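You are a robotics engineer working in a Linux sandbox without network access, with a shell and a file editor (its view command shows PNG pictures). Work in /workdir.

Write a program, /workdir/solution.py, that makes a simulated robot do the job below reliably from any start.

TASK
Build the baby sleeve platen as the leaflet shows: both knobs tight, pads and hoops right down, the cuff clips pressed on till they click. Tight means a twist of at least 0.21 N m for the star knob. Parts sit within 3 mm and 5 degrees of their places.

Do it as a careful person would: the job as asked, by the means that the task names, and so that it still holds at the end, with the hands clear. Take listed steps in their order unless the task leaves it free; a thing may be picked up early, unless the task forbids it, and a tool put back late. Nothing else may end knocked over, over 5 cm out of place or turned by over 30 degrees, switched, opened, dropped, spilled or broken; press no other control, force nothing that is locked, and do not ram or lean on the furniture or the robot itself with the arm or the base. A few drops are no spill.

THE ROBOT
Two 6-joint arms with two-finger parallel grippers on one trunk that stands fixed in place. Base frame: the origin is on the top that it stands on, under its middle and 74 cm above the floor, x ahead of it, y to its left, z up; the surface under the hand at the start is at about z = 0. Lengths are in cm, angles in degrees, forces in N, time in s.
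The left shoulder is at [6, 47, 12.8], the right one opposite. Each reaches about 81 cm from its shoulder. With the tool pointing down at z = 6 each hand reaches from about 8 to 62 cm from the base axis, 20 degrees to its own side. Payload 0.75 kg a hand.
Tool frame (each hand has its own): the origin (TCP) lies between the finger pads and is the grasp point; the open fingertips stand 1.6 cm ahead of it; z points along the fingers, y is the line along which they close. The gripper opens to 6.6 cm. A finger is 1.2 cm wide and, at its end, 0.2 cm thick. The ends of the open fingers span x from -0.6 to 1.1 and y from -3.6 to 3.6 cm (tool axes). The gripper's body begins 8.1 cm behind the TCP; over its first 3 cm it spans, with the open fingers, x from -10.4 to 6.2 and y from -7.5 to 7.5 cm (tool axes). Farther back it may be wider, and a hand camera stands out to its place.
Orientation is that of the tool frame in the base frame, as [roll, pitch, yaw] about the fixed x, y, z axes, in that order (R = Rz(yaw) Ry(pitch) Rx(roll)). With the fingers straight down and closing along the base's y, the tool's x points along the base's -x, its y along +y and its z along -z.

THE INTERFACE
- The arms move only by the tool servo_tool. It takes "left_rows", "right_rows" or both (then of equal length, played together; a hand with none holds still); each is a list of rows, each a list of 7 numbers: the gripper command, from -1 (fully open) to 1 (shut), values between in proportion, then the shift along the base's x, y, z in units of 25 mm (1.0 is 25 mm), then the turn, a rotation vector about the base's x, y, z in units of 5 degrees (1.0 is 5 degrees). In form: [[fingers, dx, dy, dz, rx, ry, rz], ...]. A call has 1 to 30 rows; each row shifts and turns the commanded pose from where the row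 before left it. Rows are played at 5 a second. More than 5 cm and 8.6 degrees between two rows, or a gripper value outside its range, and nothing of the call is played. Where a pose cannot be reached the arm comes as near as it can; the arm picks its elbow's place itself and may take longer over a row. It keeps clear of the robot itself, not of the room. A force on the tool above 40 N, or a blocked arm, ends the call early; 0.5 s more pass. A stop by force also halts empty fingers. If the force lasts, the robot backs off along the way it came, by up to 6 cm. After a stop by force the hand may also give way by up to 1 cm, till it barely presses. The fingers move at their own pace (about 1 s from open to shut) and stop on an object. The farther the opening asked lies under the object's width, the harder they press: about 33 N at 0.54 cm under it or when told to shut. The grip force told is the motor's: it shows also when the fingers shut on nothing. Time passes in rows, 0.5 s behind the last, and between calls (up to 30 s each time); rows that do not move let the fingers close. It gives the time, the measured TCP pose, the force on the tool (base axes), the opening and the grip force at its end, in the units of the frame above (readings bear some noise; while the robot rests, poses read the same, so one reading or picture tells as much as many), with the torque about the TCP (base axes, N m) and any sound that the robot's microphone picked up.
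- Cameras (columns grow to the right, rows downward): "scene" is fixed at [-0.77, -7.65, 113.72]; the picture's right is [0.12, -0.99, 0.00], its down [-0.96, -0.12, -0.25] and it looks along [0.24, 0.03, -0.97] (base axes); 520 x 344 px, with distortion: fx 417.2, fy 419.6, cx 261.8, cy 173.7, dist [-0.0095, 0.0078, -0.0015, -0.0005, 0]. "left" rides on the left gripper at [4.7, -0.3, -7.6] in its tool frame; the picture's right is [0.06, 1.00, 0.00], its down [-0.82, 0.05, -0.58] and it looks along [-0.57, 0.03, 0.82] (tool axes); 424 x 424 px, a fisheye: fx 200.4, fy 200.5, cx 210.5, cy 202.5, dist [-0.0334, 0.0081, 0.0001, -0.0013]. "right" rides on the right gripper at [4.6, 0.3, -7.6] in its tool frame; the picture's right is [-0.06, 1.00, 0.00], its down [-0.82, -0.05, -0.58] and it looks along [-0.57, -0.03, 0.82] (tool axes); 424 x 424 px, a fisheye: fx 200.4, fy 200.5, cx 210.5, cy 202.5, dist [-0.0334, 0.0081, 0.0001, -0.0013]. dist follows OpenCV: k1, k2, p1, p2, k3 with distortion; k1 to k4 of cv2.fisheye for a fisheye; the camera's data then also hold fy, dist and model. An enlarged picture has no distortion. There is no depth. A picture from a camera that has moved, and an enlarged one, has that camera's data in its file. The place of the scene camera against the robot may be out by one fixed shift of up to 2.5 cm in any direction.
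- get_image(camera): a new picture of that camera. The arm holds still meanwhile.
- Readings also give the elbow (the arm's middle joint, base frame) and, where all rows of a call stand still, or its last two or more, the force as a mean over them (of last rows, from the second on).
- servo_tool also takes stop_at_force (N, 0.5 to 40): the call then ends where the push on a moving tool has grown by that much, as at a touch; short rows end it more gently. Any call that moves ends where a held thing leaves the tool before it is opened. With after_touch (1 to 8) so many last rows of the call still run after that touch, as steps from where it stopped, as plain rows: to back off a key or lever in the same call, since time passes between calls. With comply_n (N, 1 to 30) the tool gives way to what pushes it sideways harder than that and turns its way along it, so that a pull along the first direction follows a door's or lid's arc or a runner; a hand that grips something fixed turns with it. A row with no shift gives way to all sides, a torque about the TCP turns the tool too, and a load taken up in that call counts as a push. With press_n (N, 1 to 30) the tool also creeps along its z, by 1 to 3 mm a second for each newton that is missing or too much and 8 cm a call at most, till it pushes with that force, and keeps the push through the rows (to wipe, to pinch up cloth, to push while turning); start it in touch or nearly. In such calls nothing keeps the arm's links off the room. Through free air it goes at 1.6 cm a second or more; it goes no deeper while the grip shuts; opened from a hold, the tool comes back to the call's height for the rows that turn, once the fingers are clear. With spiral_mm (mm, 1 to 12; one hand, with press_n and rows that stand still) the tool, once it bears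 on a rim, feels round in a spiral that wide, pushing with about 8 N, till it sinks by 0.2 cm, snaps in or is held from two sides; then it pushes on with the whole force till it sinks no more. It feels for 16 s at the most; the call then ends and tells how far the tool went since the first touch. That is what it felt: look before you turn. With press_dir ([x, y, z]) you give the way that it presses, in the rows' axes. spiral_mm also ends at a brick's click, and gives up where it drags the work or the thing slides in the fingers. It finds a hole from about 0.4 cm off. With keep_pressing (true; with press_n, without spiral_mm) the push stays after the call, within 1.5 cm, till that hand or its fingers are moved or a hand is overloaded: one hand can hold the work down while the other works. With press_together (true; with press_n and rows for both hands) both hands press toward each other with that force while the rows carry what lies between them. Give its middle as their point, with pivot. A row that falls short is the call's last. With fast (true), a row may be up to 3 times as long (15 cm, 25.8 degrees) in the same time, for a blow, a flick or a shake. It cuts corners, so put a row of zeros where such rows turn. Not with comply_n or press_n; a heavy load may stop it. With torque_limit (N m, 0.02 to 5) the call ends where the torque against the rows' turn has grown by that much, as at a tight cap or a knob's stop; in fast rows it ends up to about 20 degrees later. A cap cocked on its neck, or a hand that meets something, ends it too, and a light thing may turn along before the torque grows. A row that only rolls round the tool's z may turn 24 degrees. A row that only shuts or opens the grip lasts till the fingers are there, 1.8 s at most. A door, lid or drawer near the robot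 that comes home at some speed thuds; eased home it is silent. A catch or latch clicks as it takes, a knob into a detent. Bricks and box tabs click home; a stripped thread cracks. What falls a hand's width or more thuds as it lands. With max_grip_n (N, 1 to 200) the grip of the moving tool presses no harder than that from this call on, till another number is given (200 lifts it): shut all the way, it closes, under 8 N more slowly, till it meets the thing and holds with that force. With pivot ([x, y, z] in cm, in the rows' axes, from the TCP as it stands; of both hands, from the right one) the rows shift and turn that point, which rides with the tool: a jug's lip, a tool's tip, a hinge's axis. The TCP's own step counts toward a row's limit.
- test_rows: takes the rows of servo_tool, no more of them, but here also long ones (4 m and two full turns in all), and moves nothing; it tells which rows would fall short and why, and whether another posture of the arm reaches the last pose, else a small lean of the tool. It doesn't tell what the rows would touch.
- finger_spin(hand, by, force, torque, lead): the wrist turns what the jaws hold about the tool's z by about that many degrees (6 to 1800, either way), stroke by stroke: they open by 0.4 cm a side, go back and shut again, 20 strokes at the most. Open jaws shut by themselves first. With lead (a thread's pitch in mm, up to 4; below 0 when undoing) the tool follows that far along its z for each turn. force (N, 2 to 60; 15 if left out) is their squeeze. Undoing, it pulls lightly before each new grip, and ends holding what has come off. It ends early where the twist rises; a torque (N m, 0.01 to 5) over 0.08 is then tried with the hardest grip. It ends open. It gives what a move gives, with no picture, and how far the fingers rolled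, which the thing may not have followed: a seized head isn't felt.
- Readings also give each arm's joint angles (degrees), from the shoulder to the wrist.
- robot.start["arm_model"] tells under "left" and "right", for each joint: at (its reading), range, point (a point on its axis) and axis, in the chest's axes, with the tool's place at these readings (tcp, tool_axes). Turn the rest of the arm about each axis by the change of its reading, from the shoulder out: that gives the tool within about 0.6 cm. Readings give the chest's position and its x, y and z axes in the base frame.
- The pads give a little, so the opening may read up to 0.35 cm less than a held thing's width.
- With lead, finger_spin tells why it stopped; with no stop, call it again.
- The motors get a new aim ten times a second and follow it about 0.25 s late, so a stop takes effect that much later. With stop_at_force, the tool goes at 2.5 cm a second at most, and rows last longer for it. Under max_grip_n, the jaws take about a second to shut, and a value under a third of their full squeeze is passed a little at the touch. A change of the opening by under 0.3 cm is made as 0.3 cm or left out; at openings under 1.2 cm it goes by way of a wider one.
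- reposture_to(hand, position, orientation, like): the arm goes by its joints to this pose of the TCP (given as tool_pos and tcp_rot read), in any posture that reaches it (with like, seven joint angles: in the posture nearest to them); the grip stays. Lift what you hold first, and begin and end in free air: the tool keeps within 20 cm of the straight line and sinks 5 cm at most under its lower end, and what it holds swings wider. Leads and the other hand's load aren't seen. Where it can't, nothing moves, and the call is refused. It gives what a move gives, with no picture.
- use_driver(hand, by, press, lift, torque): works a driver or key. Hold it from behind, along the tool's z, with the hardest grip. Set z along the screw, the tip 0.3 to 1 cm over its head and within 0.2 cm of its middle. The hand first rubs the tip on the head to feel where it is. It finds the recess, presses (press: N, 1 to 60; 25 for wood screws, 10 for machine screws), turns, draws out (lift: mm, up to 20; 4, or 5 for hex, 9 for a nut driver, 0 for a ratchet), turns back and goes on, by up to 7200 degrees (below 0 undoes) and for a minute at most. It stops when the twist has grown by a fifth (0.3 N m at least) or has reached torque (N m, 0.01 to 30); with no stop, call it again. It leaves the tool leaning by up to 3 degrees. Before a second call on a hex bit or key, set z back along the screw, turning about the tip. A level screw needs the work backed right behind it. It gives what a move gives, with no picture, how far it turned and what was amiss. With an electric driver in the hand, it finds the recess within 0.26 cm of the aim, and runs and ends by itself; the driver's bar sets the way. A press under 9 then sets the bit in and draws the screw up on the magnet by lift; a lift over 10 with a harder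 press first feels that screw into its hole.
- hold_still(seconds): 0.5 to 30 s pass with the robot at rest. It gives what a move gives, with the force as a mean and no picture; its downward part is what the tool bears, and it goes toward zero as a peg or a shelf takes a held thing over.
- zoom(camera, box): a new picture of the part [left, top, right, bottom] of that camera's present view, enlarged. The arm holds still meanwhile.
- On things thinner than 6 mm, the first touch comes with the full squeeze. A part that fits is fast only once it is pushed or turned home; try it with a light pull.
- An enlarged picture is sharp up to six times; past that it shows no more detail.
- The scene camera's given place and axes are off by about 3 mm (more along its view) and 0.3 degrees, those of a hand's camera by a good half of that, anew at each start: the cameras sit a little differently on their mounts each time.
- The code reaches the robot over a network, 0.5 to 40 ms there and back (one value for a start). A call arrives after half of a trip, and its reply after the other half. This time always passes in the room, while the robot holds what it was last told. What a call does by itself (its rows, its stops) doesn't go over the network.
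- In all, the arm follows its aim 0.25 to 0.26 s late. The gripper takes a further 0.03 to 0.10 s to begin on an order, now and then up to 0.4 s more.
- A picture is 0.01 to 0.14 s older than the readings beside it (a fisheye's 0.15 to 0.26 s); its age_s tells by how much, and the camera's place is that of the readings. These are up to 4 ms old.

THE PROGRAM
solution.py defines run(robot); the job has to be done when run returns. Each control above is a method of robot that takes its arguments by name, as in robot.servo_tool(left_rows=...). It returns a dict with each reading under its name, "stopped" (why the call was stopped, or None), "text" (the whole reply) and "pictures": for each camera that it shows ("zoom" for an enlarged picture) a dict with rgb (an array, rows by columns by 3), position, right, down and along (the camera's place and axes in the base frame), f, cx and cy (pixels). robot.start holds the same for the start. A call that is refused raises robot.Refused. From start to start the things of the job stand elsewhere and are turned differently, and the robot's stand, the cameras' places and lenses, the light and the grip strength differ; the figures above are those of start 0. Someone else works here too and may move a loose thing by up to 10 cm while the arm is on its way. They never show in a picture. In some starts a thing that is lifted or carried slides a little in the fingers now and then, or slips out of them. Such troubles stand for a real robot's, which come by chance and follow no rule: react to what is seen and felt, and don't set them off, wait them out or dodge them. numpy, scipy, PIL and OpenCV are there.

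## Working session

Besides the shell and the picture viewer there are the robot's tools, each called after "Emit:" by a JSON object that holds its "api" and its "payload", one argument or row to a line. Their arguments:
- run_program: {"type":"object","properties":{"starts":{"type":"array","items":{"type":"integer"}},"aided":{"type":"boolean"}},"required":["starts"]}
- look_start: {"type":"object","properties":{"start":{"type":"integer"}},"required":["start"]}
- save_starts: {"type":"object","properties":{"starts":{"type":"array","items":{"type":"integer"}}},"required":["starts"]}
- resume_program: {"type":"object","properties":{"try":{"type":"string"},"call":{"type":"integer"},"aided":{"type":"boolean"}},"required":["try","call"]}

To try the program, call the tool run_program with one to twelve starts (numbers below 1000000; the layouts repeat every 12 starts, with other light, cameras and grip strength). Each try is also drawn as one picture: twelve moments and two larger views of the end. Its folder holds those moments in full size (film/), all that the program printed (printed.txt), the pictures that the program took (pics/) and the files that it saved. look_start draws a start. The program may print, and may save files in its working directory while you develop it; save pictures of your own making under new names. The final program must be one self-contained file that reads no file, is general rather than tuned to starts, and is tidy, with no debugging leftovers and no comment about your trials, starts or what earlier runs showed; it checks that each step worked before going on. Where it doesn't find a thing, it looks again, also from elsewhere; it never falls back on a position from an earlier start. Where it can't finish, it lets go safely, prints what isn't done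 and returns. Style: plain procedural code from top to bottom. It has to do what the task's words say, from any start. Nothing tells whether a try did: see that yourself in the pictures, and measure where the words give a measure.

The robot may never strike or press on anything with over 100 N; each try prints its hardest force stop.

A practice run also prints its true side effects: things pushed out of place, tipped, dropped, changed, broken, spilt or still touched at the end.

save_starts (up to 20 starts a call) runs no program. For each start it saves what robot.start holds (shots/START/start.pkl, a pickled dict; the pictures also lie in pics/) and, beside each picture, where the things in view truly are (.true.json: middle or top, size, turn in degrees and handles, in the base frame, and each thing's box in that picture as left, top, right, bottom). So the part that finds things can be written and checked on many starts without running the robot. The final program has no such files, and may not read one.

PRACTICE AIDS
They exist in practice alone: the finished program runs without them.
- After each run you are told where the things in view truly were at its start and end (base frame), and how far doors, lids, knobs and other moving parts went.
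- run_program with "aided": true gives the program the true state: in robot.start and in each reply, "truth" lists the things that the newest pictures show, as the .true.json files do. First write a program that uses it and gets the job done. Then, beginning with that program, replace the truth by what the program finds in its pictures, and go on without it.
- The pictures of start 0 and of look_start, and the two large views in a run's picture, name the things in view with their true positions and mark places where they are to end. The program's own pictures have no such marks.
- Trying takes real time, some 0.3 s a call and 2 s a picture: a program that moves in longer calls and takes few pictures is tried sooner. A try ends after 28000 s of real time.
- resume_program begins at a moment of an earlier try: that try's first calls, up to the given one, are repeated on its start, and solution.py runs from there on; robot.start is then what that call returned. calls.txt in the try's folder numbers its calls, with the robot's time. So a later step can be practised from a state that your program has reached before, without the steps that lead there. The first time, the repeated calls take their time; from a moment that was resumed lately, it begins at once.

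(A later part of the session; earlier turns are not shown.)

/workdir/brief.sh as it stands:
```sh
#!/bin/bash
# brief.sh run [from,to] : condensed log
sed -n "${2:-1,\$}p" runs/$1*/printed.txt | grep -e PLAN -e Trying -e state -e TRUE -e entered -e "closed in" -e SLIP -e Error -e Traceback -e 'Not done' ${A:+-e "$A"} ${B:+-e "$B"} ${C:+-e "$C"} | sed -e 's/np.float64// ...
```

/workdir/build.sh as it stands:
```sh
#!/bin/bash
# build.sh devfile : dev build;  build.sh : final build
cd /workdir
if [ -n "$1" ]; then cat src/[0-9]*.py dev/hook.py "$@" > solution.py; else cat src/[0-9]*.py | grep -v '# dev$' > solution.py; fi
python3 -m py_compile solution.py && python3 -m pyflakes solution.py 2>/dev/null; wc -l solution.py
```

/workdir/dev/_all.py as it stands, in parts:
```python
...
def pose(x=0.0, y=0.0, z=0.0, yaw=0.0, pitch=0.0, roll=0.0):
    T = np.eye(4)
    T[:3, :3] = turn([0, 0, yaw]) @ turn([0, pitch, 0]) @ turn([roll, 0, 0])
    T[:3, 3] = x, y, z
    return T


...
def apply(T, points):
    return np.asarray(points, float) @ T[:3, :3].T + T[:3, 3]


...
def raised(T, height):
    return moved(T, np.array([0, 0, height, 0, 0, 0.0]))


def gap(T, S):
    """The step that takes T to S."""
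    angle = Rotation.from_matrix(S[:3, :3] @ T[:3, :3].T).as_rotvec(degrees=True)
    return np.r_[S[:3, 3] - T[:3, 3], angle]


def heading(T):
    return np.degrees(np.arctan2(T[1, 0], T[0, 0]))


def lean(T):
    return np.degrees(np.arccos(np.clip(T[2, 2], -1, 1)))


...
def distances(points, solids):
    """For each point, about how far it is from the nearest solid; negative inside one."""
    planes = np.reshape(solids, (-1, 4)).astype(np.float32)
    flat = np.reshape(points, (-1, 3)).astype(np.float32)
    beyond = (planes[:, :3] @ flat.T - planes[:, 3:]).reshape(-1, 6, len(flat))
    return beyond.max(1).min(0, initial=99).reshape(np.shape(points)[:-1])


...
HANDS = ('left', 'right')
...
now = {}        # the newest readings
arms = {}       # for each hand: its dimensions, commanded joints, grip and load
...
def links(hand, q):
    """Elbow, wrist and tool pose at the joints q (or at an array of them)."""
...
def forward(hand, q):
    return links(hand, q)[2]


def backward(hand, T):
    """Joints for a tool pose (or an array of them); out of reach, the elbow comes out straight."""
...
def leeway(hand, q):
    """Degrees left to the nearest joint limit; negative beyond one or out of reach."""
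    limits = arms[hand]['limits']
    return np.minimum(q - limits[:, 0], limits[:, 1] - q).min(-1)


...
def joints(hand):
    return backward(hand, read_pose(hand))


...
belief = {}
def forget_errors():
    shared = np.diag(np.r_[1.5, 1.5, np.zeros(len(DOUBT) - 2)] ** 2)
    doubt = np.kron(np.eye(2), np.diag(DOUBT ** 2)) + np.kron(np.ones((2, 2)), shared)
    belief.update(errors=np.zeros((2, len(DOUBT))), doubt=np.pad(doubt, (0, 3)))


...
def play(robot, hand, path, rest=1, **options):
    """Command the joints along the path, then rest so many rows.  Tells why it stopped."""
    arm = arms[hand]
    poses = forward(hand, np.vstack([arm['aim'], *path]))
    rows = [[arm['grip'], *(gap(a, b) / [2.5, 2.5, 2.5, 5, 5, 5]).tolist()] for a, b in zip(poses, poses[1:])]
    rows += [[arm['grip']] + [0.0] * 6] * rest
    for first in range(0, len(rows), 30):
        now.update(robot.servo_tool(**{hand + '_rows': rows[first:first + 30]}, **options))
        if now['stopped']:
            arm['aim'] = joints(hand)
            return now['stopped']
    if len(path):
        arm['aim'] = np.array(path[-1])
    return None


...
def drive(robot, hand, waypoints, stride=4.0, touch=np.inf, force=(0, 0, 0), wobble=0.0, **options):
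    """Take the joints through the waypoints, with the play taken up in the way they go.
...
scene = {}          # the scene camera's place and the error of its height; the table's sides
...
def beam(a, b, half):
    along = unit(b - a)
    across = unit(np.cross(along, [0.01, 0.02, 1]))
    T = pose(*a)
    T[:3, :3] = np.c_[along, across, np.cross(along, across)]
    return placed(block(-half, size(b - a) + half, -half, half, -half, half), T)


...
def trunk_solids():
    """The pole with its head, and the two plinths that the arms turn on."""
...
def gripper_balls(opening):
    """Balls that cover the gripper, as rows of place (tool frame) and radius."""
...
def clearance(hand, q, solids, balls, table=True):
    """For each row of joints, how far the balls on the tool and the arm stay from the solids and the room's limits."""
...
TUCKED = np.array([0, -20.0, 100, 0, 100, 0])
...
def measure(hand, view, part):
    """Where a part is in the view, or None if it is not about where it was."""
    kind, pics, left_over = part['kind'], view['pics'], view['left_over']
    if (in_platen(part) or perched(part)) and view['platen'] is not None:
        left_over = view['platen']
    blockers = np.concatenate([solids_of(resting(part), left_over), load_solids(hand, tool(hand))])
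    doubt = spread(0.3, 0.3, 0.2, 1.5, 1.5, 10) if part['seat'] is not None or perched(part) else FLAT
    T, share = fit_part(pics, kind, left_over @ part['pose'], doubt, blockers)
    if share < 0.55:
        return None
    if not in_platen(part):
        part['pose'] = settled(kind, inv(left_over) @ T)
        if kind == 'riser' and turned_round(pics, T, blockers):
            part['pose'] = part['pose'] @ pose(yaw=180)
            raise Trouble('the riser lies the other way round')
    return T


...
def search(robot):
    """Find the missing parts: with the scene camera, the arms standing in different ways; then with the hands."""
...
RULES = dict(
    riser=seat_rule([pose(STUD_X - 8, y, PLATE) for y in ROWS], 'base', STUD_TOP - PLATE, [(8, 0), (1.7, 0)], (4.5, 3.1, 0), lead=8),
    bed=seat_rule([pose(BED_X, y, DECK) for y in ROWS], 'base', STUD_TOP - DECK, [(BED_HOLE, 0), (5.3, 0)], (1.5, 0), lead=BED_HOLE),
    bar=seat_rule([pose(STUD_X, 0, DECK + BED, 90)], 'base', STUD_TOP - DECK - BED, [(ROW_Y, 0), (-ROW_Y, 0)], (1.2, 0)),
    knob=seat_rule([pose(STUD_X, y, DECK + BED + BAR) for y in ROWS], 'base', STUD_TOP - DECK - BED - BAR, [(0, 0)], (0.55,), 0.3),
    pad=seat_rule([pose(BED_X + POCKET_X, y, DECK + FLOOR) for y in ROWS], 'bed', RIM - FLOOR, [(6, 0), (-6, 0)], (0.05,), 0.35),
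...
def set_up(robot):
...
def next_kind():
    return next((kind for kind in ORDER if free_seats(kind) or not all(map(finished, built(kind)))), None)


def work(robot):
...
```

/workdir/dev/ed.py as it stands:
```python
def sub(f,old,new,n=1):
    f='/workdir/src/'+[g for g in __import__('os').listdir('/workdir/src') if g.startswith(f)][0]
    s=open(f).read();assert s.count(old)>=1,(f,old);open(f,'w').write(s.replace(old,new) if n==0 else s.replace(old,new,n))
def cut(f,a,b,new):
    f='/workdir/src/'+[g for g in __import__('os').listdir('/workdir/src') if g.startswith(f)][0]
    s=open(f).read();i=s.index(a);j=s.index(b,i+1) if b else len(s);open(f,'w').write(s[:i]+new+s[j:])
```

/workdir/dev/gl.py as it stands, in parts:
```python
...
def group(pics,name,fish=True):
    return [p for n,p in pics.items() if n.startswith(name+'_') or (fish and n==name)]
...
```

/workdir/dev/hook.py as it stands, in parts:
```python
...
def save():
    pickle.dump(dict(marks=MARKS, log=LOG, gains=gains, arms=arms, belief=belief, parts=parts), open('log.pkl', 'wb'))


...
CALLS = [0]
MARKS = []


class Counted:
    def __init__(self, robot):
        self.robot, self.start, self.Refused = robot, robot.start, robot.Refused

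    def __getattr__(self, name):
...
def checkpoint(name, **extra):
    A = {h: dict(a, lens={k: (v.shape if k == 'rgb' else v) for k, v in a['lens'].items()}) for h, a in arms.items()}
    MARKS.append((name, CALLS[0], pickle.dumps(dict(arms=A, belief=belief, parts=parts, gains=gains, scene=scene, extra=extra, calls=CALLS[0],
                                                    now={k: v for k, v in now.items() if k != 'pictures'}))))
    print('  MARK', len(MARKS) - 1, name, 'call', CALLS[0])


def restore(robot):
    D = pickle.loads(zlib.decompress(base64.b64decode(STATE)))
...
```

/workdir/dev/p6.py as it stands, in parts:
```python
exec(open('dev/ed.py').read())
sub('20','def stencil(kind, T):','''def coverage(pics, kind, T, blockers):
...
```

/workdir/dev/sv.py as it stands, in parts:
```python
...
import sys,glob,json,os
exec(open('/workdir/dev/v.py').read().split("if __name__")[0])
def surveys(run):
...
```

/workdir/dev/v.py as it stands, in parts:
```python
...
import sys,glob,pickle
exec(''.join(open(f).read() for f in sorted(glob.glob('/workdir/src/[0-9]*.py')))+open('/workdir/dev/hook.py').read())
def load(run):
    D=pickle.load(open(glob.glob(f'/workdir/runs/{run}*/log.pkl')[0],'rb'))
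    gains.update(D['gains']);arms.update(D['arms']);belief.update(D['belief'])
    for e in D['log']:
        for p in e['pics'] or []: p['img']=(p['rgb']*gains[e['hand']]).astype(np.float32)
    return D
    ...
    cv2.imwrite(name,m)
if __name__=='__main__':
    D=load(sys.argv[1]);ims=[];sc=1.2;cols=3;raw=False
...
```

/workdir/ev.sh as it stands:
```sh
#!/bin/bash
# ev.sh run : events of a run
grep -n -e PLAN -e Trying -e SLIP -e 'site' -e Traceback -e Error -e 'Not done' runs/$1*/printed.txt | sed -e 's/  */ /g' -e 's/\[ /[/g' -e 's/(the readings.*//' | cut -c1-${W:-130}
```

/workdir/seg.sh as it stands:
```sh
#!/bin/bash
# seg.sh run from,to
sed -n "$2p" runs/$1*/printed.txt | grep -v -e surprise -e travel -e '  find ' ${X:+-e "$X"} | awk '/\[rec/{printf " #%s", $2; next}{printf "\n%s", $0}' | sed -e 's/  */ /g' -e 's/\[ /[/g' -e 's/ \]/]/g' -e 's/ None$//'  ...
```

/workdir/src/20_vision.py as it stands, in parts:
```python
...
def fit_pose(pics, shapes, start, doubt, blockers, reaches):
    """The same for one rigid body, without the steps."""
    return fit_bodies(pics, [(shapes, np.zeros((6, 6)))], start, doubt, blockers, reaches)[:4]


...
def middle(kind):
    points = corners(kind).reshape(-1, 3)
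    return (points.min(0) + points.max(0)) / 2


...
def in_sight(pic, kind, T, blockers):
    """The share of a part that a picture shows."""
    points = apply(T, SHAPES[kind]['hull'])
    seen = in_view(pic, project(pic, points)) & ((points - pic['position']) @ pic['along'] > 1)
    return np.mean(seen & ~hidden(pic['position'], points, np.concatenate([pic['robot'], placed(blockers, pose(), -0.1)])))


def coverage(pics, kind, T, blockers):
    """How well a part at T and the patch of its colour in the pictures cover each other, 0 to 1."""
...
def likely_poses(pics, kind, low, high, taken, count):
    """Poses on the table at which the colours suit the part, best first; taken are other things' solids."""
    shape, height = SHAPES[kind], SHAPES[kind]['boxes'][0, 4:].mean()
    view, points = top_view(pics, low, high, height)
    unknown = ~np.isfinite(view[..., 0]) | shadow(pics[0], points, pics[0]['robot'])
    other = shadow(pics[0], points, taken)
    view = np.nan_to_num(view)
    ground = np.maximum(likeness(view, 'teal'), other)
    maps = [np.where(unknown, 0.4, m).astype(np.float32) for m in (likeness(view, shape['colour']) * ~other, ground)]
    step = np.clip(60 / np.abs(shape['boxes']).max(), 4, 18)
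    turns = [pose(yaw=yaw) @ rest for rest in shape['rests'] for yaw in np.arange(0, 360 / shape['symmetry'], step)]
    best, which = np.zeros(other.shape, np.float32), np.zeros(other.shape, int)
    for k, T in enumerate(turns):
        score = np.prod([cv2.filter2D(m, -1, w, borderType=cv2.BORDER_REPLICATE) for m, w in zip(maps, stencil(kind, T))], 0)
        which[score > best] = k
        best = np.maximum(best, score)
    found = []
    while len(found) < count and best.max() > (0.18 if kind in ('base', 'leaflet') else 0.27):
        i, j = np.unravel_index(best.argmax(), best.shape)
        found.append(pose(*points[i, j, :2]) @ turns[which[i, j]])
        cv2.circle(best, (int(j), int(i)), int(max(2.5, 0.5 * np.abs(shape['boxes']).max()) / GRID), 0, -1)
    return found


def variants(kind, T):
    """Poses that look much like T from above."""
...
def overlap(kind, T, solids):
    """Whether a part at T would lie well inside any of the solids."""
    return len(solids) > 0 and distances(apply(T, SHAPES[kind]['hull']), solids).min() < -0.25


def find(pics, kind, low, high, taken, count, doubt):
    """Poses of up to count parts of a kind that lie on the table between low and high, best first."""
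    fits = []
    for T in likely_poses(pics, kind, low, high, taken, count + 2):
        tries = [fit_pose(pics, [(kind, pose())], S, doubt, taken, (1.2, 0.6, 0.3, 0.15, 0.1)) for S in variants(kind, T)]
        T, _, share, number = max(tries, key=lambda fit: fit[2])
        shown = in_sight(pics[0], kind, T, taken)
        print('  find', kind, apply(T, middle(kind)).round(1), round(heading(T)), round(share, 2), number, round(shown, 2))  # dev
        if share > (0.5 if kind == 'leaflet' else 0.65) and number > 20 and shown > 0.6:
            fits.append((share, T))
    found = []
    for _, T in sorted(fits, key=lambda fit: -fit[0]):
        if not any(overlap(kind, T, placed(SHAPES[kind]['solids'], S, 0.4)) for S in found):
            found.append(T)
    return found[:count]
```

View /workdir/m.png

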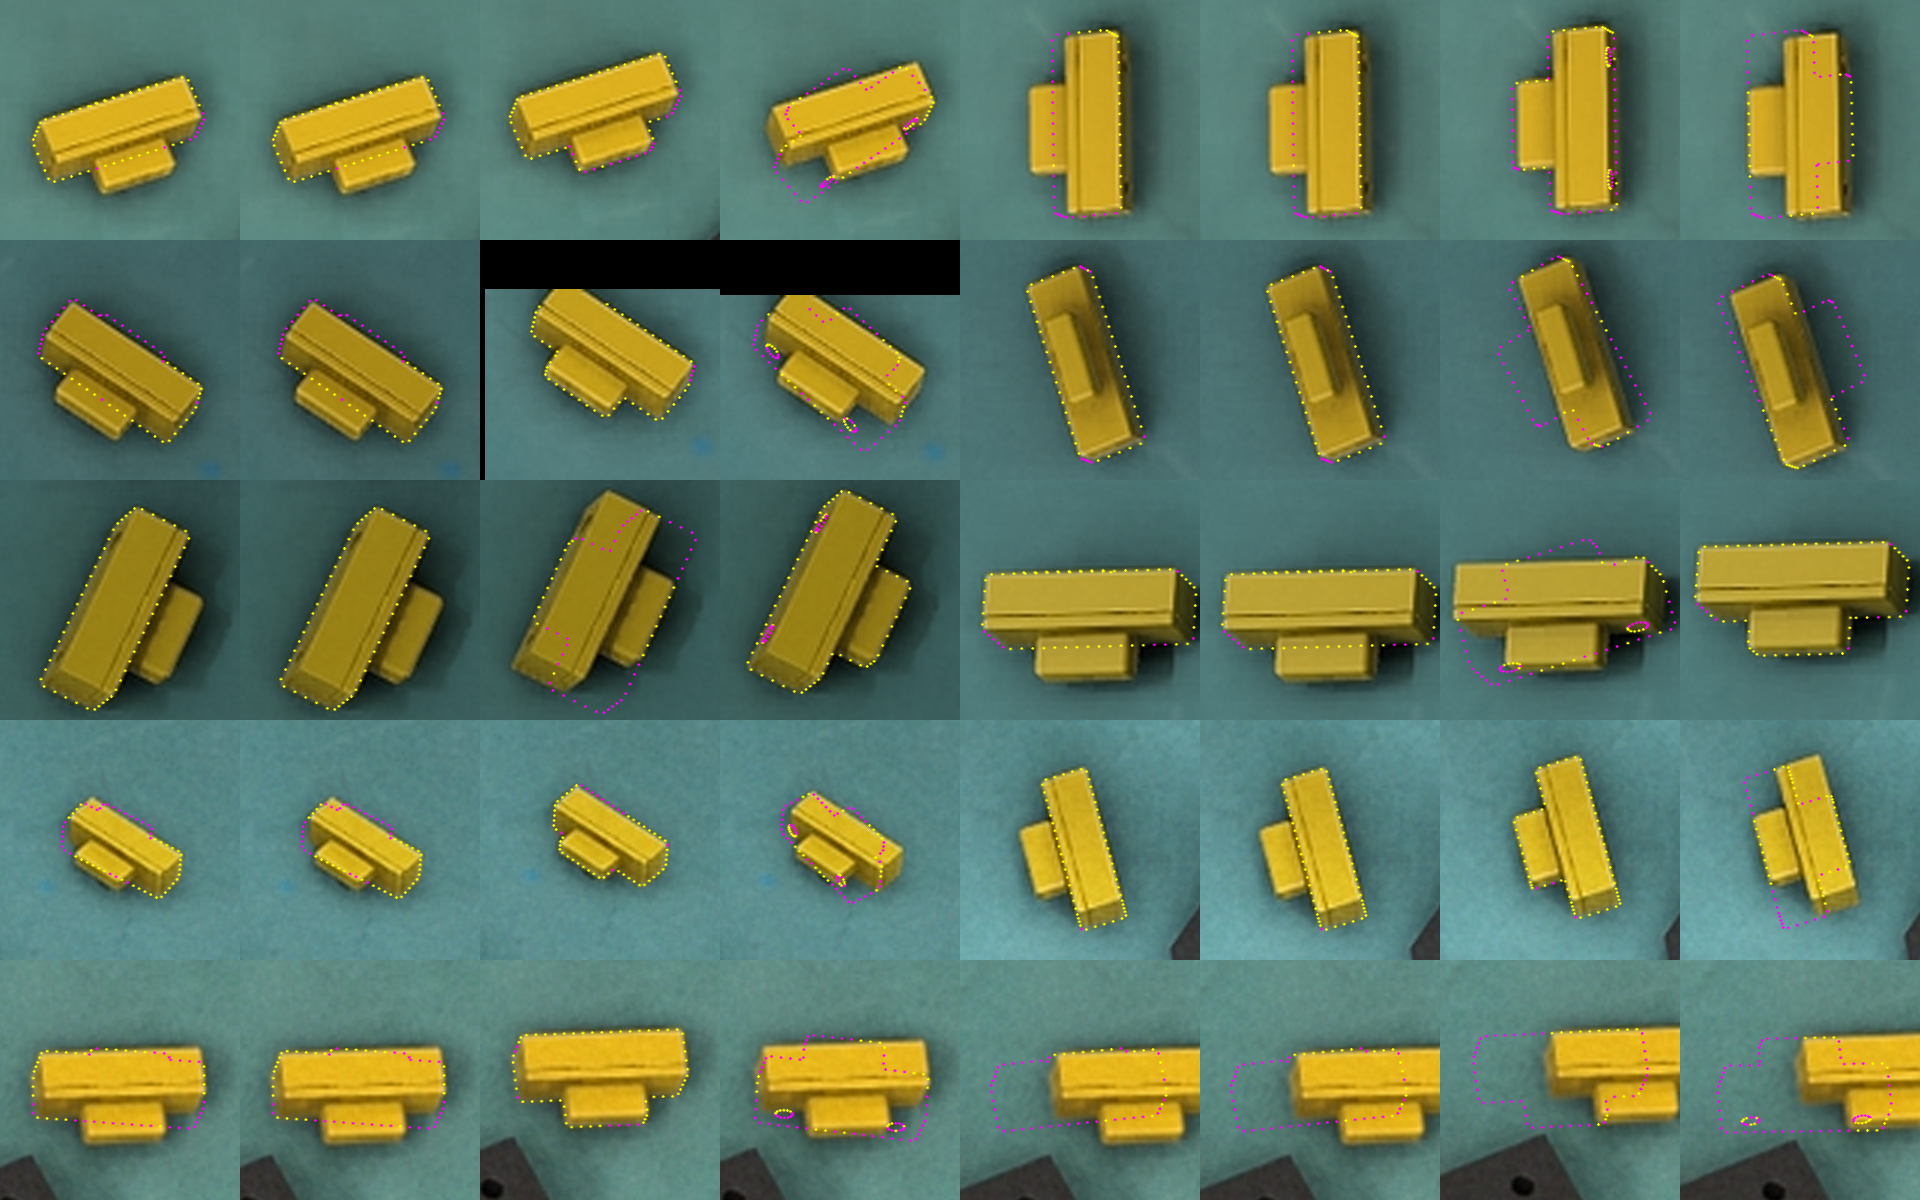

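```bash
cd /workdir; cat > dev/p7.py <<'EOF'
exec(open('dev/ed.py').read())
cut('20',"        tries = [fit_pose(pics, [(kind, pose())], S, doubt, taken","    found = []\n    for _, T in sorted","""        tries = [fit_pose(pics, [(kind, pose())], S, doubt, taken, (1.2, 0.6, 0.3, 0.15, 0.1)) for S in variants(kind, T)]
        covers = [coverage(pics, kind, fit[0], taken) for fit in tries]
        (T, _, share, number), cover = max(zip(tries, covers), key=lambda pair: pair[0][2] + 3 * pair[1])
        shown = in_sight(pics[0], kind, T, taken)
        print('  find', kind, apply(T, middle(kind)).round(1), round(lean(T)), round(heading(T)), round(share, 2), number, round(cover, 2), round(shown, 2))  # dev
        if share > (0.5 if kind == 'leaflet' or cover > 0.8 else 0.65) and number > 20 and shown > 0.6 and not overlap(kind, T, taken):
            fits.append((share, T))
""")
sub('50',"""    if share < 0.55:
        return None
""","""    if kind == 'clip': print('  cover', round(coverage(pics, kind, T, blockers), 2))  # dev
    if share < 0.55 or (kind == 'clip' and part['seat'] is None and coverage(pics, kind, T, blockers) < 0.82):
        return None
""")
EOF
python3 dev/p7.py; X='orient' ./seg.sh 036_start2 193,283;  X='orient' ./seg.sh 036_start2 1495,1650
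```

```text
PLAN riser right rake None [9.1 -27. 0.] 7.1 t 120.7 #33 #34
 measure riser [-0.12 0.08 -0.29 -0.1 0.1 -0.27] 0.85 178 #35
 steered [0.02 0.11 0.14] [0.5 0.1 -0.1] #36 #37
 measure riser [-0. -0. -0.07 -0.19 0.1 -0.02] 0.99 130 #38
 steered [0.07 0.33 1.38] [0.5 -0.1 -0.4] #39 #40
 measure riser [0.01 0.02 -0.08 0.09 -0.01 -0.1] 0.98 120 #41
 closed in [0.06 0.29 1.39 0.65 0.09 -0.35]
 raked [-0.74 0.51 1.36 0.58 0.12 -0.28] [-0.2, -0.1, 0.6]
 raked [-0.71 0.51 1.29 0.58 0.4 -0.42] [-1.4, -1.7, -0.4]
 raked [-0.59 0.75 1.29 0.88 0.2 -0.95] [-0.5, -0.3, 0.7]
 raked [-0.72 0.54 1.26 0.82 0.51 -0.38] [-1.6, -1.1, 1.7]
 raked [-0.59 0.68 1.27 0.82 0.3 -0.84] [-1.6, -1.3, 0.0]
 raked [-0.66 0.73 1.25 1.07 0.7 -0.91] [-2.2, -2.2, 0.5]
 raked [-0.6 0.82 1.31 1.15 0.62 -1.03] [-1.6, -0.9, 0.3]
 raked [-0.66 0.65 1.26 1.07 0.64 -0.42] [-1.6, -0.9, -0.1]
 raked [-0.72 0.63 1.28 0.88 0.83 -0.75] [-1.2, -0.7, 0.3]
 raked [-0.71 0.66 1.22 0.85 1.15 -0.58] [-1.2, -0.7, 0.4]
 raked [-0.65 0.54 1.24 0.75 1.14 -0.67] [-0.1, -2.0, 0.7]
 raked [-0.71 0.64 1.27 0.78 1.26 -0.83] [0.3, -0.2, 1.2]
 MARK 1 riser call 144 #42
 site 4.2
PLAN riser right rake None [9.3 -26.8 0.] 6.9 t 165.2 #43 #44
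 measure riser [0.02 -0.01 -0. -0.05 -0.25 -0.14] 0.95 220 #45
 steered [0. -0. -0.11] [-0.4 0.1 -0.1] #46 #47
 measure riser [0.01 -0. 0.01 0.21 0.16 -0.24] 0.81 211 #48
 steered [-0.04 -0.04 0.69] [-0.8 0. 0.3] #49 #50
 measure riser [0.03 -0.01 0.03 0.19 -0.08 -0.3] 0.81 208 #51
 closed in [-0.09 -0.05 0.71 -0.91 0.15 0.71]
 raked [-0.88 0.15 0.73 -0.91 0.15 0.71] [-0.7, 1.2, -0.3]
 raked [-0.96 0.06 0.65 -0.81 0.28 0.51] [-0.8, -0.9, 0.2]
 raked [-0.96 0.37 0.79 -0.61 0.3 -0.02] [-1.4, -1.3, 0.9]
 raked [-0.95 0.49 0.84 -0.52 0.15 -0.28] [-3.1, -0.1, 2.6]
 raked [-0.89 0.39 0.82 -0.55 0.41 -0.42] [-3.5, -0.9, 4.8]
 raked [-0.81 0.48 0.87 -0.45 -0.04 -0.28] [-2.7, -1.1, 2.6]
 raked [-0.94 0.47 0.83 -0.3 0.33 -0.21] [-2.3, -1.2, 5.7]
 raked [-0.94 0.44 0.82 -0.16 0.51 -0.05] [-3.2, -2.3, 6.4]
 raked [-0.95 0.55 0.84 -0.2 0.27 -0.38] [-3.5, -1.1, 6.2]
 raked [-0.91 0.44 0.84 -0.52 0.55 0.02] [-3.2, -1.4, 6.0]
 raked [-0.88 0.39 0.82 -0.6 0.46 -0.21] [-3.0, -1.8, 6.7]
 raked [-0.87 0.39 0.82 -0.6 0.46 -0.11] [-1.7, 0.9, 5.8]
 MARK 2 riser call 197 #52

 steered [-0.05 -0.01 0.12] [-0.3 0.1 -0.2] #409 #410
 measure clip [0.04 0.07 -0.11 0.16 -0.21 0.05] 0.92 81 #411
 closed in [-0.05 -0.04 0.1 -0.29 0.05 -0.21]
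 width 2.49 33.1
 load clip [-0.01 0.01 0.01 0.14 0.45 -0.93] 0.99 79 #412
 MARK 38 clip held call 1286
 view (array([-0., 3.]), (0.05)) #413 #414
 load clip [-0.03 0.02 -0.03 0.15 0.69 -0.88] 0.97 136 #415 #416
 support 12 [-0.01 0. -0.02 0.08 0.1 -0.02] 0.73 1340 [0. 0. 0.01 0.06 0.08 0.04] #417
 support 1 [-0. 0.02 -0.01 -0.09 -0.13 -0.02] 0.97 321 [0. 0.01 0.02 0.16 0.17 0.05]
 steered [-0.08 0. -0.13] [0.1 0.2 0.1]
 load clip [-0.01 0.02 -0.01 0.07 0.19 -0.83] 0.85 85 #418 #419
 support 1 [-0. 0. -0.01 0.1 0.02 -0.07] 1.0 112 [0.01 0.03 0.03 0.17 0.25 0.05]
 steered [0.05 -0.06 -0.02] [-0.2 -0.1 0.2]
 entered [0.1 -0.06 0.09] [0.6, -0.1, -0.1]
 lower [0.08 -0.1 0.72 -1.01 -0.01 0.04] [0.5, -0.8, 9.6]
 load clip [0.32 0.01 -0.13 0.04 -7.39 -0.58] 0.88 65 SLIPPED #420 #421
 support 1 [0. 0.02 0.01 0.1 -0.01 0.08] 0.99 96 [0.01 0.03 0.03 0.15 0.26 0.05]
 state [[0.03, 0.09, 1.25], [0.01, 0.09, 1.24]] [0.1 6.5 -0.3]
 view (array([0., -3.]), (0.05)) #422 #423
 load clip [-0.03 0. 0.05 -0.1 -0.03 0.25] 0.91 73 #424 #425
 support 12 [-0.04 0.01 -0.08 0.1 0.27 -0.01] 0.73 1065 [0. 0. 0.01 0.08 0.11 0.06] #426
 support 1 [-0.01 0.01 0. 0.06 -0.05 -0.16] 0.96 211 [0.01 0.01 0.03 0.16 0.19 0.06]
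 steered [-0.05 -0.03 0.22] [-0.5 -0.1 -0.2]
 load clip [0.01 0. -0.01 0.02 -0.05 -0.03] 0.81 65 #427 #428
 support 1 [-0.01 0.01 -0. 0.11 -0.01 0.05] 1.0 109 [0.01 0.03 0.04 0.17 0.28 0.05]
 steered [-0.04 -0.01 0.03] [-0. 0.2 0.1]
 entered [0.07 0.13 -0.5] [-0.5, -0.4, 0.5]
 lower [0.07 0.12 0.03 0.36 0.04 0.09] [0.8, 1.1, 2.8]
 load clip [0. 0. -0.02 0.02 -0.08 -0.02] 0.9 69 #429 #430
 support 1 [0.02 0.01 0.01 0.1 -0.02 0.03] 0.96 93 [0.01 0.03 0.03 0.16 0.29 0.05]
 state [[-0.13, 0.05, 0.42], [-0.13, 0.05, 0.42]] [-0.1 0.2 0.]
 MARK 39 clip on call 1344
 press [26.2 -8.79 7.83] NOW ["left joints allow a turn about the tool's z of: [320.0, -20.0]"] ([0.7, -1.1, 9.8], [0.07, 0.08, 0.16], 2.48)
 press [26.2 -8.78 7.8] NOW ["left joints allow a turn about the tool's z of: [320.0, -20.0]"] ([1.6, -6.2, 13.3], [0.02, 0.1, 0.14], 2.48)
 press [26.19 -8.78 7.77] NOW ["left joints allow a turn about the tool's z of: [320.0, -20.0]"] ([1.5, -5.3, 17.2], [-0.06, 0.05, 0.11], 2.48)
 press [26.18 -8.77 7.74] NOW ["left joints allow a turn about the tool's z of: [320.0, -20.0]"] ([3.8, -8.5, 21.6], [-0.11, 0.13, 0.01], 2.48)
 press [26.16 -8.77 7.69] NOW ["left joints allow a turn about the tool's z of: [320.0, -20.0]"] ([3.0, -7.9, 29.2], [-0.07, 0.09, -0.01], 2.48)
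 press [26.15 -8.77 7.68] NOW ["left joints allow a turn about the tool's z of: [320.0, -20.0]"] ([2.9, -7.8, 26.7], [-0.02, 0.05, 0.04], 2.48) #431 #
 support 12 [-0.03 0. -0.04 0.15 0.11 -0.05] 0.73 1103 [0.01 0. 0.01 0.06 0.07 0.05] #434
 support 1 [0.03 0.04 0.02 -0.03 0. 0.06] 1.0 138 [0.01 0.02 0.03 0.2 0.21 0.06] #435 #436 #437
 support 12 [-0.02 -0.02 0. -0.06 0.11 -0.03] 0.73 1305 [0.01 0. 0.01 0.06 0.12 0.06] #438
 support 1 [-0.03 0.04 -0. -0.02 0.01 -0.16] 0.99 132 [0.01 0.02 0.03 0.19 0.22 0.07]
 measure clip [0.02 -0.03 0.12 -0.27 -0.28 0.05] 0.9 140 #439
 state [[0.02, -0.03, 0.11], [0.02, -0.03, 0.12]] [-0.3 -0.3 0.1]
 TRUE cuff clip [28.0, -8.8, 5.9] 90.0 0 [4.5, 7.3]
 TRUE cuff clip [34.4, -42.0, 0.8] 95.0 90 [0.0, 1.6]
 MARK 40 clip call 1363
PLAN clip right ('fasten', 3) None [0. 0. 0.] 1.7 t 2088.7 #440 #441
 measure clip [-0.02 -0.04 -0.06 -0.05 -0. 0.15] 0.97 87 #442
 steered [-0.05 0.08 0.08] [0.1 -0. -0.2] #443 #444
 measure clip [-0.01 -0.06 0.05 -0.91 0.11 0.34] 0.98 104 #445
 steered [0.01 0.07 0.02] [0.2 -0. -0.] #446 #447
 measure clip [-0. -0.06 0.07 -0.98 -0.3 0.45] 0.94 85 #448
 closed in [0.01 0.05 -0.02 0.33 0.38 -0.17]
 width 2.48 33.3
 press [26.1 -10.44 7.74] NOW ["right joints allow a turn about the tool's z of: [20.0, -320.0]"] ([-0.2, 0.7, 10.6], [0.01, 0.04, 0.0], 2.48)
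 press [26.14 -10.44 7.65] NOW ["right joints allow a turn about the tool's z of: [20.0, -320.0]", 'heard: snap'] ([1.4, 2.7, 15.3], [0.01, 0.11, -0.0
 press [26.14 -10.44 7.64] NOW ["right joints allow a turn about the tool's z of: [20.0, -320.0]"] ([1.2, 3.1, 21.1], [0.02, 0.0, 0.01], 2.48) #449 #4
 support 12 [-0. -0.01 0. -0. 0.05 -0.06] 0.74 889 [0.01 0.01 0.01 0.14 0.08 0.06] #452
 support 1 [0.04 0.01 0.04 0.03 0.06 0.17] 0.97 140 [0.01 0.01 0.02 0.2 0.19 0.09] #453 #454 #455
 support 12 [0.01 -0.01 0. -0.09 0.1 -0.13] 0.81 859 [0.01 0.01 0.01 0.14 0.13 0.07] #456
 support 1 [-0.02 0.01 0. -0.03 -0.01 0.04] 0.96 115 [0.02 0.01 0.03 0.23 0.22 0.12]
 measure clip [-0.01 -0.01 -0.01 -0.97 -0.8 -0.47] 0.86 157 #457
 state [[0.01, -0.01, -0.04], [-0.02, -0.01, 0.02]] [-1. -0.8 -0.5]
 TRUE cuff clip [28.0, -8.8, 5.8] 90.0 0 [4.4, 7.2]
 TRUE cuff clip [34.4, -42.0, 0.8] 95.0 90 [0.0, 1.6]
 MARK 41 clip call 1396
 plan clip [50.]
PLAN clip right 11 False [27. -48. 0.] 14.7 t 2127.8
```

```bash
cd /workdir; cat > dev/p8.py <<'EOF'
exec(open('dev/ed.py').read())
sub('30',"""        if now['stopped']:
            arm['aim']""","""        remarks(hand)  # dev
        if now['stopped']:
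            arm['aim']""")
EOF
python3 dev/p8.py; cat >> dev/hook.py <<'EOF'


def remarks(hand):
    lines = [l for l in now['text'].split('\n') if l.strip() and not l.startswith(('left_', 'right_', 'chest', 't:', 'left joints allow', 'right joints allow'))]
    if lines:
        print('   REMARK', hand, joints(hand).round(), (arms[hand]['aim'] - joints(hand)).round(1), ' | '.join(lines)[:400])
EOF
cat > dev/e14.py <<'EOF'

PATIENCE = 6
def run(robot):
    import sys
    robot = Counted(robot)
    out, sys.stdout = sys.stdout, open('out.txt', 'w', buffering=1)
    if 'STATE' in globals():
        extra = restore(robot)
    else:
        set_up(robot)
    try:
        work(robot)
    except Stop:
        pass
    finally:
        save()
        sys.stdout = out
        print('next', next_kind(), [(p['kind'], p['tries']) for p in parts if p['kind'] in RULES and not (p['home'] and p['tries'] == 1)])
EOF
python3 - <<'EOF'
s=open('/workdir/dev/hook.py').read()
s=s.replace("    print('  MARK', len(MARKS) - 1, name, 'call', CALLS[0])\n","    print('  MARK', len(MARKS) - 1, name, 'call', CALLS[0])\n    if len(MARKS) > STOP_AFTER or name == STOP_AT:\n        raise Stop()\n")
s=s.replace("MARKS = []\n","MARKS = []\nSTOP_AFTER, STOP_AT = 9999, None\n\n\nclass Stop(Exception):\n    pass\n")
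open('/workdir/dev/hook.py','w').write(s)
EOF
sed -i 's/printed.txt/out.txt/' brief.sh ev.sh seg.sh; for d in runs/0[23]*/; do cp $d/printed.txt $d/out.txt 2>/dev/null; done
echo 'STOP_AFTER = 2' > dev/opt.py; python3 dev/mark.py 036_start2 | cut -c1-200; python3 dev/mark.py 036_start2 1;  ./build.sh dev/state.py dev/opt.py dev/e14.py
```

```text
[(0, 'riser', 0), (1, 'riser', 144), (2, 'riser', 197), (3, 'riser held', 235), (4, 'riser on', 282), (5, 'riser', 300), (6, 'riser held', 325), (7, 'riser on', 370), (8, 'bed', 388), (9, 'bed held', 
('riser', 144)
2336 solution.py
```

Emit:
{"api": "resume_program", "payload": {
  "try": "036_start2",
  "call": 144,
  "aided": true
}}

```text
start 2: the program ran to its end; ended at 238 s after 93 calls; force stops 0; side effects: bp riser1 is still touched; picture: runs/037_start2/film.png
truly, at the start (base frame, cm): platen base middle [23.8, -4.0, 3.2], turned -88.0 degrees; bed riser middle [28.8, 20.1, 1.5], turned -87.0 degrees; sleeve bed middle [15.2, 24.6, 0.8], turned 57.0 degrees; bed pad middle [37.2, 1.1, 0.5], turned -92.0 degrees; small hoop middle [46.9, 16.3, 0.7], turned -86.0 degrees; bed riser middle [4.2, -25.4, 1.5], turned -106.0 degrees; sleeve bed middle [22.7, -34.1, 0.8], turned -102.0 degrees; bed pad middle [42.9, -21.4, 0.5], turned -125.0 degrees; small hoop middle [52.2, -38.2, 0.7], turned -166.0 degrees; bridge bar middle [43.8, -2.4, 0.5], turned 4.0 degrees; cuff clip middle [33.2, 39.0, 1.4], turned -116.0 degrees; star knob middle [43.5, 35.5, 1.2], turned 16.0 degrees; cuff clip middle [34.4, -42.0, 0.8], turned 95.0 degrees; star knob middle [40.8, -55.0, 1.2], turned 36.0 degrees; leaflet middle [66.6, -2.6, 13.3], turned -90.0 degrees
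truly, at the end (base frame, cm): platen base middle [23.8, -4.0, 3.2], turned -88.0 degrees; bed riser middle [28.8, 20.1, 1.5], turned -87.0 degrees; sleeve bed middle [15.2, 24.6, 0.8], turned 57.0 degrees; bed pad middle [37.2, 1.1, 0.5], turned -92.0 degrees; small hoop middle [46.9, 16.3, 0.7], turned -86.0 degrees; bed riser middle [8.9, -25.1, 9.3], turned -64.0 degrees; sleeve bed middle [22.7, -34.1, 0.8], turned -102.0 degrees; bed pad middle [42.9, -21.4, 0.5], turned -125.0 degrees; small hoop middle [52.2, -38.2, 0.7], turned -166.0 degrees; bridge bar middle [43.8, -2.4, 0.5], turned 4.0 degrees; cuff clip middle [33.2, 39.0, 1.4], turned -116.0 degrees; star knob middle [43.5, 35.5, 1.2], turned 16.0 degrees; cuff clip middle [34.4, -42.0, 0.8], turned 95.0 degrees; star knob middle [40.8, -55.0, 1.2], turned 36.0 degrees
next riser [('bed', 0), ('bed', 0), ('hoop', 0), ('hoop', 0), ('riser', 0), ('riser', 0), ('bar', 0), ('pad', 0), ('pad', 0), ('knob', 0), ('knob', 0), ('clip', 0), ('clip', 0)]
```

```bash
cd /workdir; X=orient W=420 ./seg.sh 037 1,60 | head -24
```

```text
 MARK 0 riser call 144 #0
 site 4.2
PLAN riser right rake None [9.3 -26.8 0.] 6.9 t 165.2 #1 #2
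 measure riser [0.02 -0.01 -0.01 -0.05 -0.38 -0.16] 0.96 220 #3
 steered [-0.11 -0.07 -0.12] [-0.5 0.4 0.] #4 #5
 measure riser [0.01 0. 0.01 0.1 0.09 -0.14] 0.86 221 #6
 REMARK right [67. -12. 155. 49. 57. -131.] [0.4 -1.6 -0.7 -1.7 2.4 3.3] right hand out of reach, approached as far as the arm can: row 2 (row 2: the arm would meet the robot's body; short by 0.3 cm and 0.0 degrees)
 REMARK right [67. -12. 155. 49. 57. -131.] [-0.2 0.5 0.3 -0. 0.1 0.1] right hand out of reach, approached as far as the arm can: row 1 (row 1: the arm would meet the robot's body; short by 0.8 cm and 1.0 degrees)
 REMARK right [67. -12. 155. 48. 57. -131.] [-0.3 0.5 0.3 0.9 -1. -1.4] right hand out of reach, approached as far as the arm can: row 1 (row 1: the arm would meet the robot's body; short by 0.8 cm and 1.0 degrees)
 REMARK right [67. -12. 155. 49. 57. -131.] [-0.2 0.6 0.3 0.8 -0.9 -1.4] right hand out of reach, approached as far as the arm can: row 1 (row 1: the arm would meet the robot's body; short by 0.7 cm and 2.0 degrees)
 REMARK right [67. -12. 155. 49. 57. -131.] [-0. 0.6 -0.1 0.3 -0.7 -0.3] right hand out of reach, approached as far as the arm can: row 1 (row 1: the arm would meet the robot's body; short by 0.7 cm and 2.0 degrees)
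 REMARK right [67. -12. 155. 49. 57. -131.] [-0. 0.5 -0. 0.3 -0.7 -0.4] right hand out of reach, approached as far as the arm can: row 1 (row 1: the arm would meet the robot's body; short by 0.7 cm and 2.0 degrees)
 steered [-0.17 -0.1 0.76] [-0.5 0.1 0.6] #7 #8
 measure riser [-0.01 0. -0. -0.03 0.02 0.04] 0.85 217 #9
 closed in [-0.15 -0.07 0.76 -0.54 -0.04 0.61]
 REMARK right [67. -12. 155. 49. 57. -131.] [0. 0.5 0. 0.3 -0.8 -0.5] right hand out of reach, approached as far as the arm can: row 2 (row 2: the arm would meet the robot's body; short by 0.4 cm and 0.0 degrees)
 raked [-0.92 0.16 0.75 -0.61 -0.01 0.57] [-0.5, 0.1, 0.4]
 raked [-0.85 0.17 0.64 -0.54 0.03 0.16] [-0.7, -0.1, -0.2]
 raked [-0.94 0.27 0.76 -0.42 0.38 -0.13] [-2.3, -0.5, 2.1]
 raked [-0.83 0.35 0.8 -0.37 0.64 -0.13] [-3.6, -0.4, 4.2]
 raked [-0.73 0.39 0.86 -0.15 0.58 -0.52] [-3.9, -0.6, 6.7]
 raked [-0.74 0.41 0.83 -0.16 0.15 -0.52] [-3.8, -1.5, 5.5]
 raked [-0.71 0.47 0.84 -0.01 0.33 -0.25] [-3.1, -1.1, 6.3]
```

```bash
cd /workdir; cat > dev/e19.py <<'EOF'

def run(robot):
    set_up(robot)
    belief['errors'][:] = 0
    rng = np.random.default_rng(1)
    out = []
    for hand in HANDS:
        drive(robot, hand, [TUCKED])
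    for hand in HANDS:
        side = arms[hand]['side']
        n = 0
        while n < 700:
            P = pose(rng.uniform(0, 32), side * rng.uniform(-12, 60), rng.uniform(1.5, 12), rng.uniform(0, 360), rng.choice([0, 15, 30, 42, 48]) * rng.choice([1, -1]), 180)
            q = backward(hand, P)
            if leeway(hand, q) < 1:
                continue
            c = clearance(hand, q[None], trunk_solids(), gripper_balls(6.6))[0]
            room = clearance(hand, q[None], trunk_solids(), gripper_balls(6.6), table=False)[0]
            if c < -0.5 or room > 9 and q[2] < 140:
                continue
            n += 1
            over = backward(hand, raised(P, 8))
            way = [arms[hand]['aim'], np.r_[over[0], TUCKED[1:5], over[5]], over, q]
            path = np.vstack([way[0], *[np.linspace(a, b, k + 1)[1:] for a, b, k in zip(way, way[1:], (10, 10, 3))]])
            poses = forward(hand, path)
            rows = [[-1, *(gap(a, b) / [2.5, 2.5, 2.5, 5, 5, 5]).tolist()] for a, b in zip(poses, poses[1:])]
            try:
                text = robot.test_rows(**{hand + '_rows': rows})['text']
            except robot.Refused as e:
                text = 'REFUSED ' + str(e)
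            out.append((hand, q, text))
    pickle.dump(dict(out=out, arms=arms), open('probe.pkl', 'wb'))
EOF
./build.sh dev/e19.py
```

```text
2347 solution.py
```

Emit:
{"api": "run_program", "payload": {
  "starts": [2]
}}

```text
start 2: the program ran to its end; ended at 16 s after 1402 calls; force stops 0; side effects: none; picture: runs/038_start2/film.png
truly, at the start (base frame, cm): platen base middle [23.8, -4.0, 3.2], turned -88.0 degrees; bed riser middle [28.8, 20.1, 1.5], turned -87.0 degrees; sleeve bed middle [15.2, 24.6, 0.8], turned 57.0 degrees; bed pad middle [37.2, 1.1, 0.5], turned -92.0 degrees; small hoop middle [46.9, 16.3, 0.7], turned -86.0 degrees; bed riser middle [4.2, -25.4, 1.5], turned -106.0 degrees; sleeve bed middle [22.7, -34.1, 0.8], turned -102.0 degrees; bed pad middle [42.9, -21.4, 0.5], turned -125.0 degrees; small hoop middle [52.2, -38.2, 0.7], turned -166.0 degrees; bridge bar middle [43.8, -2.4, 0.5], turned 4.0 degrees; cuff clip middle [33.2, 39.0, 1.4], turned -116.0 degrees; star knob middle [43.5, 35.5, 1.2], turned 16.0 degrees; cuff clip middle [34.4, -42.0, 0.8], turned 95.0 degrees; star knob middle [40.8, -55.0, 1.2], turned 36.0 degrees; leaflet middle [66.6, -2.6, 13.3], turned -90.0 degrees
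truly, at the end (base frame, cm): platen base middle [23.8, -4.0, 3.2], turned -88.0 degrees; bed riser middle [28.8, 20.1, 1.5], turned -87.0 degrees; sleeve bed middle [15.2, 24.6, 0.8], turned 57.0 degrees; bed pad middle [37.2, 1.1, 0.5], turned -92.0 degrees; small hoop middle [46.9, 16.3, 0.7], turned -86.0 degrees; bed riser middle [4.2, -25.4, 1.5], turned -106.0 degrees; sleeve bed middle [22.7, -34.1, 0.8], turned -102.0 degrees; bed pad middle [42.9, -21.4, 0.5], turned -125.0 degrees; small hoop middle [52.2, -38.2, 0.7], turned -166.0 degrees; bridge bar middle [43.8, -2.4, 0.5], turned 4.0 degrees; cuff clip middle [33.2, 39.0, 1.4], turned -116.0 degrees; star knob middle [43.5, 35.5, 1.2], turned 16.0 degrees; cuff clip middle [34.4, -42.0, 0.8], turned 95.0 degrees; star knob middle [40.8, -55.0, 1.2], turned 36.0 degrees
```

```bash
cd /workdir; cat > dev/t7.py <<'EOF'
exec(open('/workdir/dev/v.py').read().split("if __name__")[0])
import re,collections
D=pickle.load(open('/workdir/runs/038_start2/probe.pkl','rb'));arms.update(D['arms']);forget_errors();scene['sides']=[-99,99]
O=D['out']
if __name__=='__main__':
    print(collections.Counter(re.sub(r'[-\d.]+','#',t)[:110] for h,q,t in O).most_common(12))
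    for h,q,t in [o for o in O if 'body' in o[2]][:3]: print(h,q.round(),t[:500])
EOF
python3 dev/t7.py
```

```text
[('every row is in reach', 1288), ("right hand would fall short: row # (row #: the arm would meet the robot's body; short by # cm and # degrees; n", 34), ("left hand would fall short: row # (row #: the arm would meet the robot's body; short by # cm and # degrees; no", 21), ("right hand would fall short: row #, # (row #: the arm would meet the robot's body; short by # cm and # degrees", 19), ("left hand would fall short: row #, # (row #: the arm would meet the robot's body; short by # cm and # degrees;", 15), ("left hand would fall short: row #, #, # (row #: the arm would meet the robot's body; short by # cm and # degre", 9), ("right hand would fall short: row #, #, # (row #: the arm would meet the robot's body; short by # cm and # degr", 5), ('left hand would fall short: row #, #, # (row #: joint # at its end (# is at the shoulder); short by # cm and #', 3), ('right hand would fall short: row # (row #: joint # at its end (# is at the shoulder); short by # cm and # degr', 3), ('left hand would fall short: row #, #, #, # (row #: joint # at its end (# is at the shoulder); short by # cm an', 1), ('right hand would fall short: row #, #, # (row #: joint # at its end (# is at the shoulder); short by # cm and ', 1), ('right hand would fall short: row # (row #: the arm is stretched; short by # cm and # degrees; another posture ', 1)]
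left [ -22.  -17.  150.   13.   58. -139.] left hand would fall short: row 23 (row 23: the arm would meet the robot's body; short by 1.9 cm and 0.0 degrees; no clear posture reaches the last pose from here; it does with the tool turned by [-5.0, 14.0, 4.0] degrees about the base axes)
left [-56.   8. 138.  -2.  82.  -2.] left hand would fall short: row 21, 22, 23 (row 21: the arm would meet the robot's body; short by 0.6 cm and 0.0 degrees; no clear posture reaches the last pose from here)
left [-73.  19. 116. -69.  47. -62.] left hand would fall short: row 23 (row 23: the arm would meet the robot's body; short by 1.5 cm and 0.0 degrees; no clear posture reaches the last pose from here)
```

```bash
cd /workdir; cat > dev/t8.py <<'EOF'
exec(open('/workdir/dev/t7.py').read().split("if __name__")[0])
rows=[]
for h,q,t in O:
    if 'body' not in t and 'in reach' not in t: continue
    m=re.search(r'short: row ([\d, ]+) \(row (\d+).*?short by ([\d.]+) cm',t)
    bad=bool(m) and '23' in m.group(1)
    T=forward(h,q);sh=arms[h]['shoulder']
    B=gripper_balls(6.6);P=apply(T,B[:,:3])
    ts=trunk_solids()
    own=ts[7:15] if h=='left' else ts[15:]
    d_base=(distances(P,own[:4])-B[:,3]);d_col=(distances(P,own[4:])-B[:,3]);d_pole=(distances(P,ts[:7])-B[:,3])
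    e,w,_=links(h,q);up=beam(sh,e,3.0)[None]
    d_up=distances(P,up)-B[:,3]
    rows.append((bad,float(m.group(3)) if bad else 0,d_base.min(),d_col.min(),d_pole.min(),d_up.min(),np.hypot(*(T[:2,3]-sh[:2])),*q,B[d_col.argmin(),0],B[d_col.argmin(),2],np.hypot(*(w[:2]-sh[:2])),w[2]))
R=np.array(rows);print(len(R),R[:,0].sum())
m=R[:,2:6].min(1)
for lo in np.arange(-.5,9,.5):
    s=(m>=lo)&(m<lo+.5);print(lo,s.sum(),int(R[s,0].sum()),end=' | ')
print()
bad=R[R[:,0]>0];bad=bad[np.argsort(-bad[:,2:6].min(1))]
np.set_printoptions(precision=1)
print('bad short base col pole up r q...');print(bad[:45,1:])
EOF
python3 dev/t8.py
```

```text
Traceback (most recent call last):
  File "/workdir/dev/t8.py", line 1, in <module>
    exec(open('/workdir/dev/t7.py').read().split("if __name__")[0])
    ~~~~^^^^^^^^^^^^^^^^^^^^^^^^^^^^^^^^^^^^^^^^^^^^^^^^^^^^^^^^^^^
  File "<string>", line 1
    exec(open('/workdir/dev/v.py').read().split("
                                                ^
SyntaxError: unterminated string literal (detected at line 1)
```

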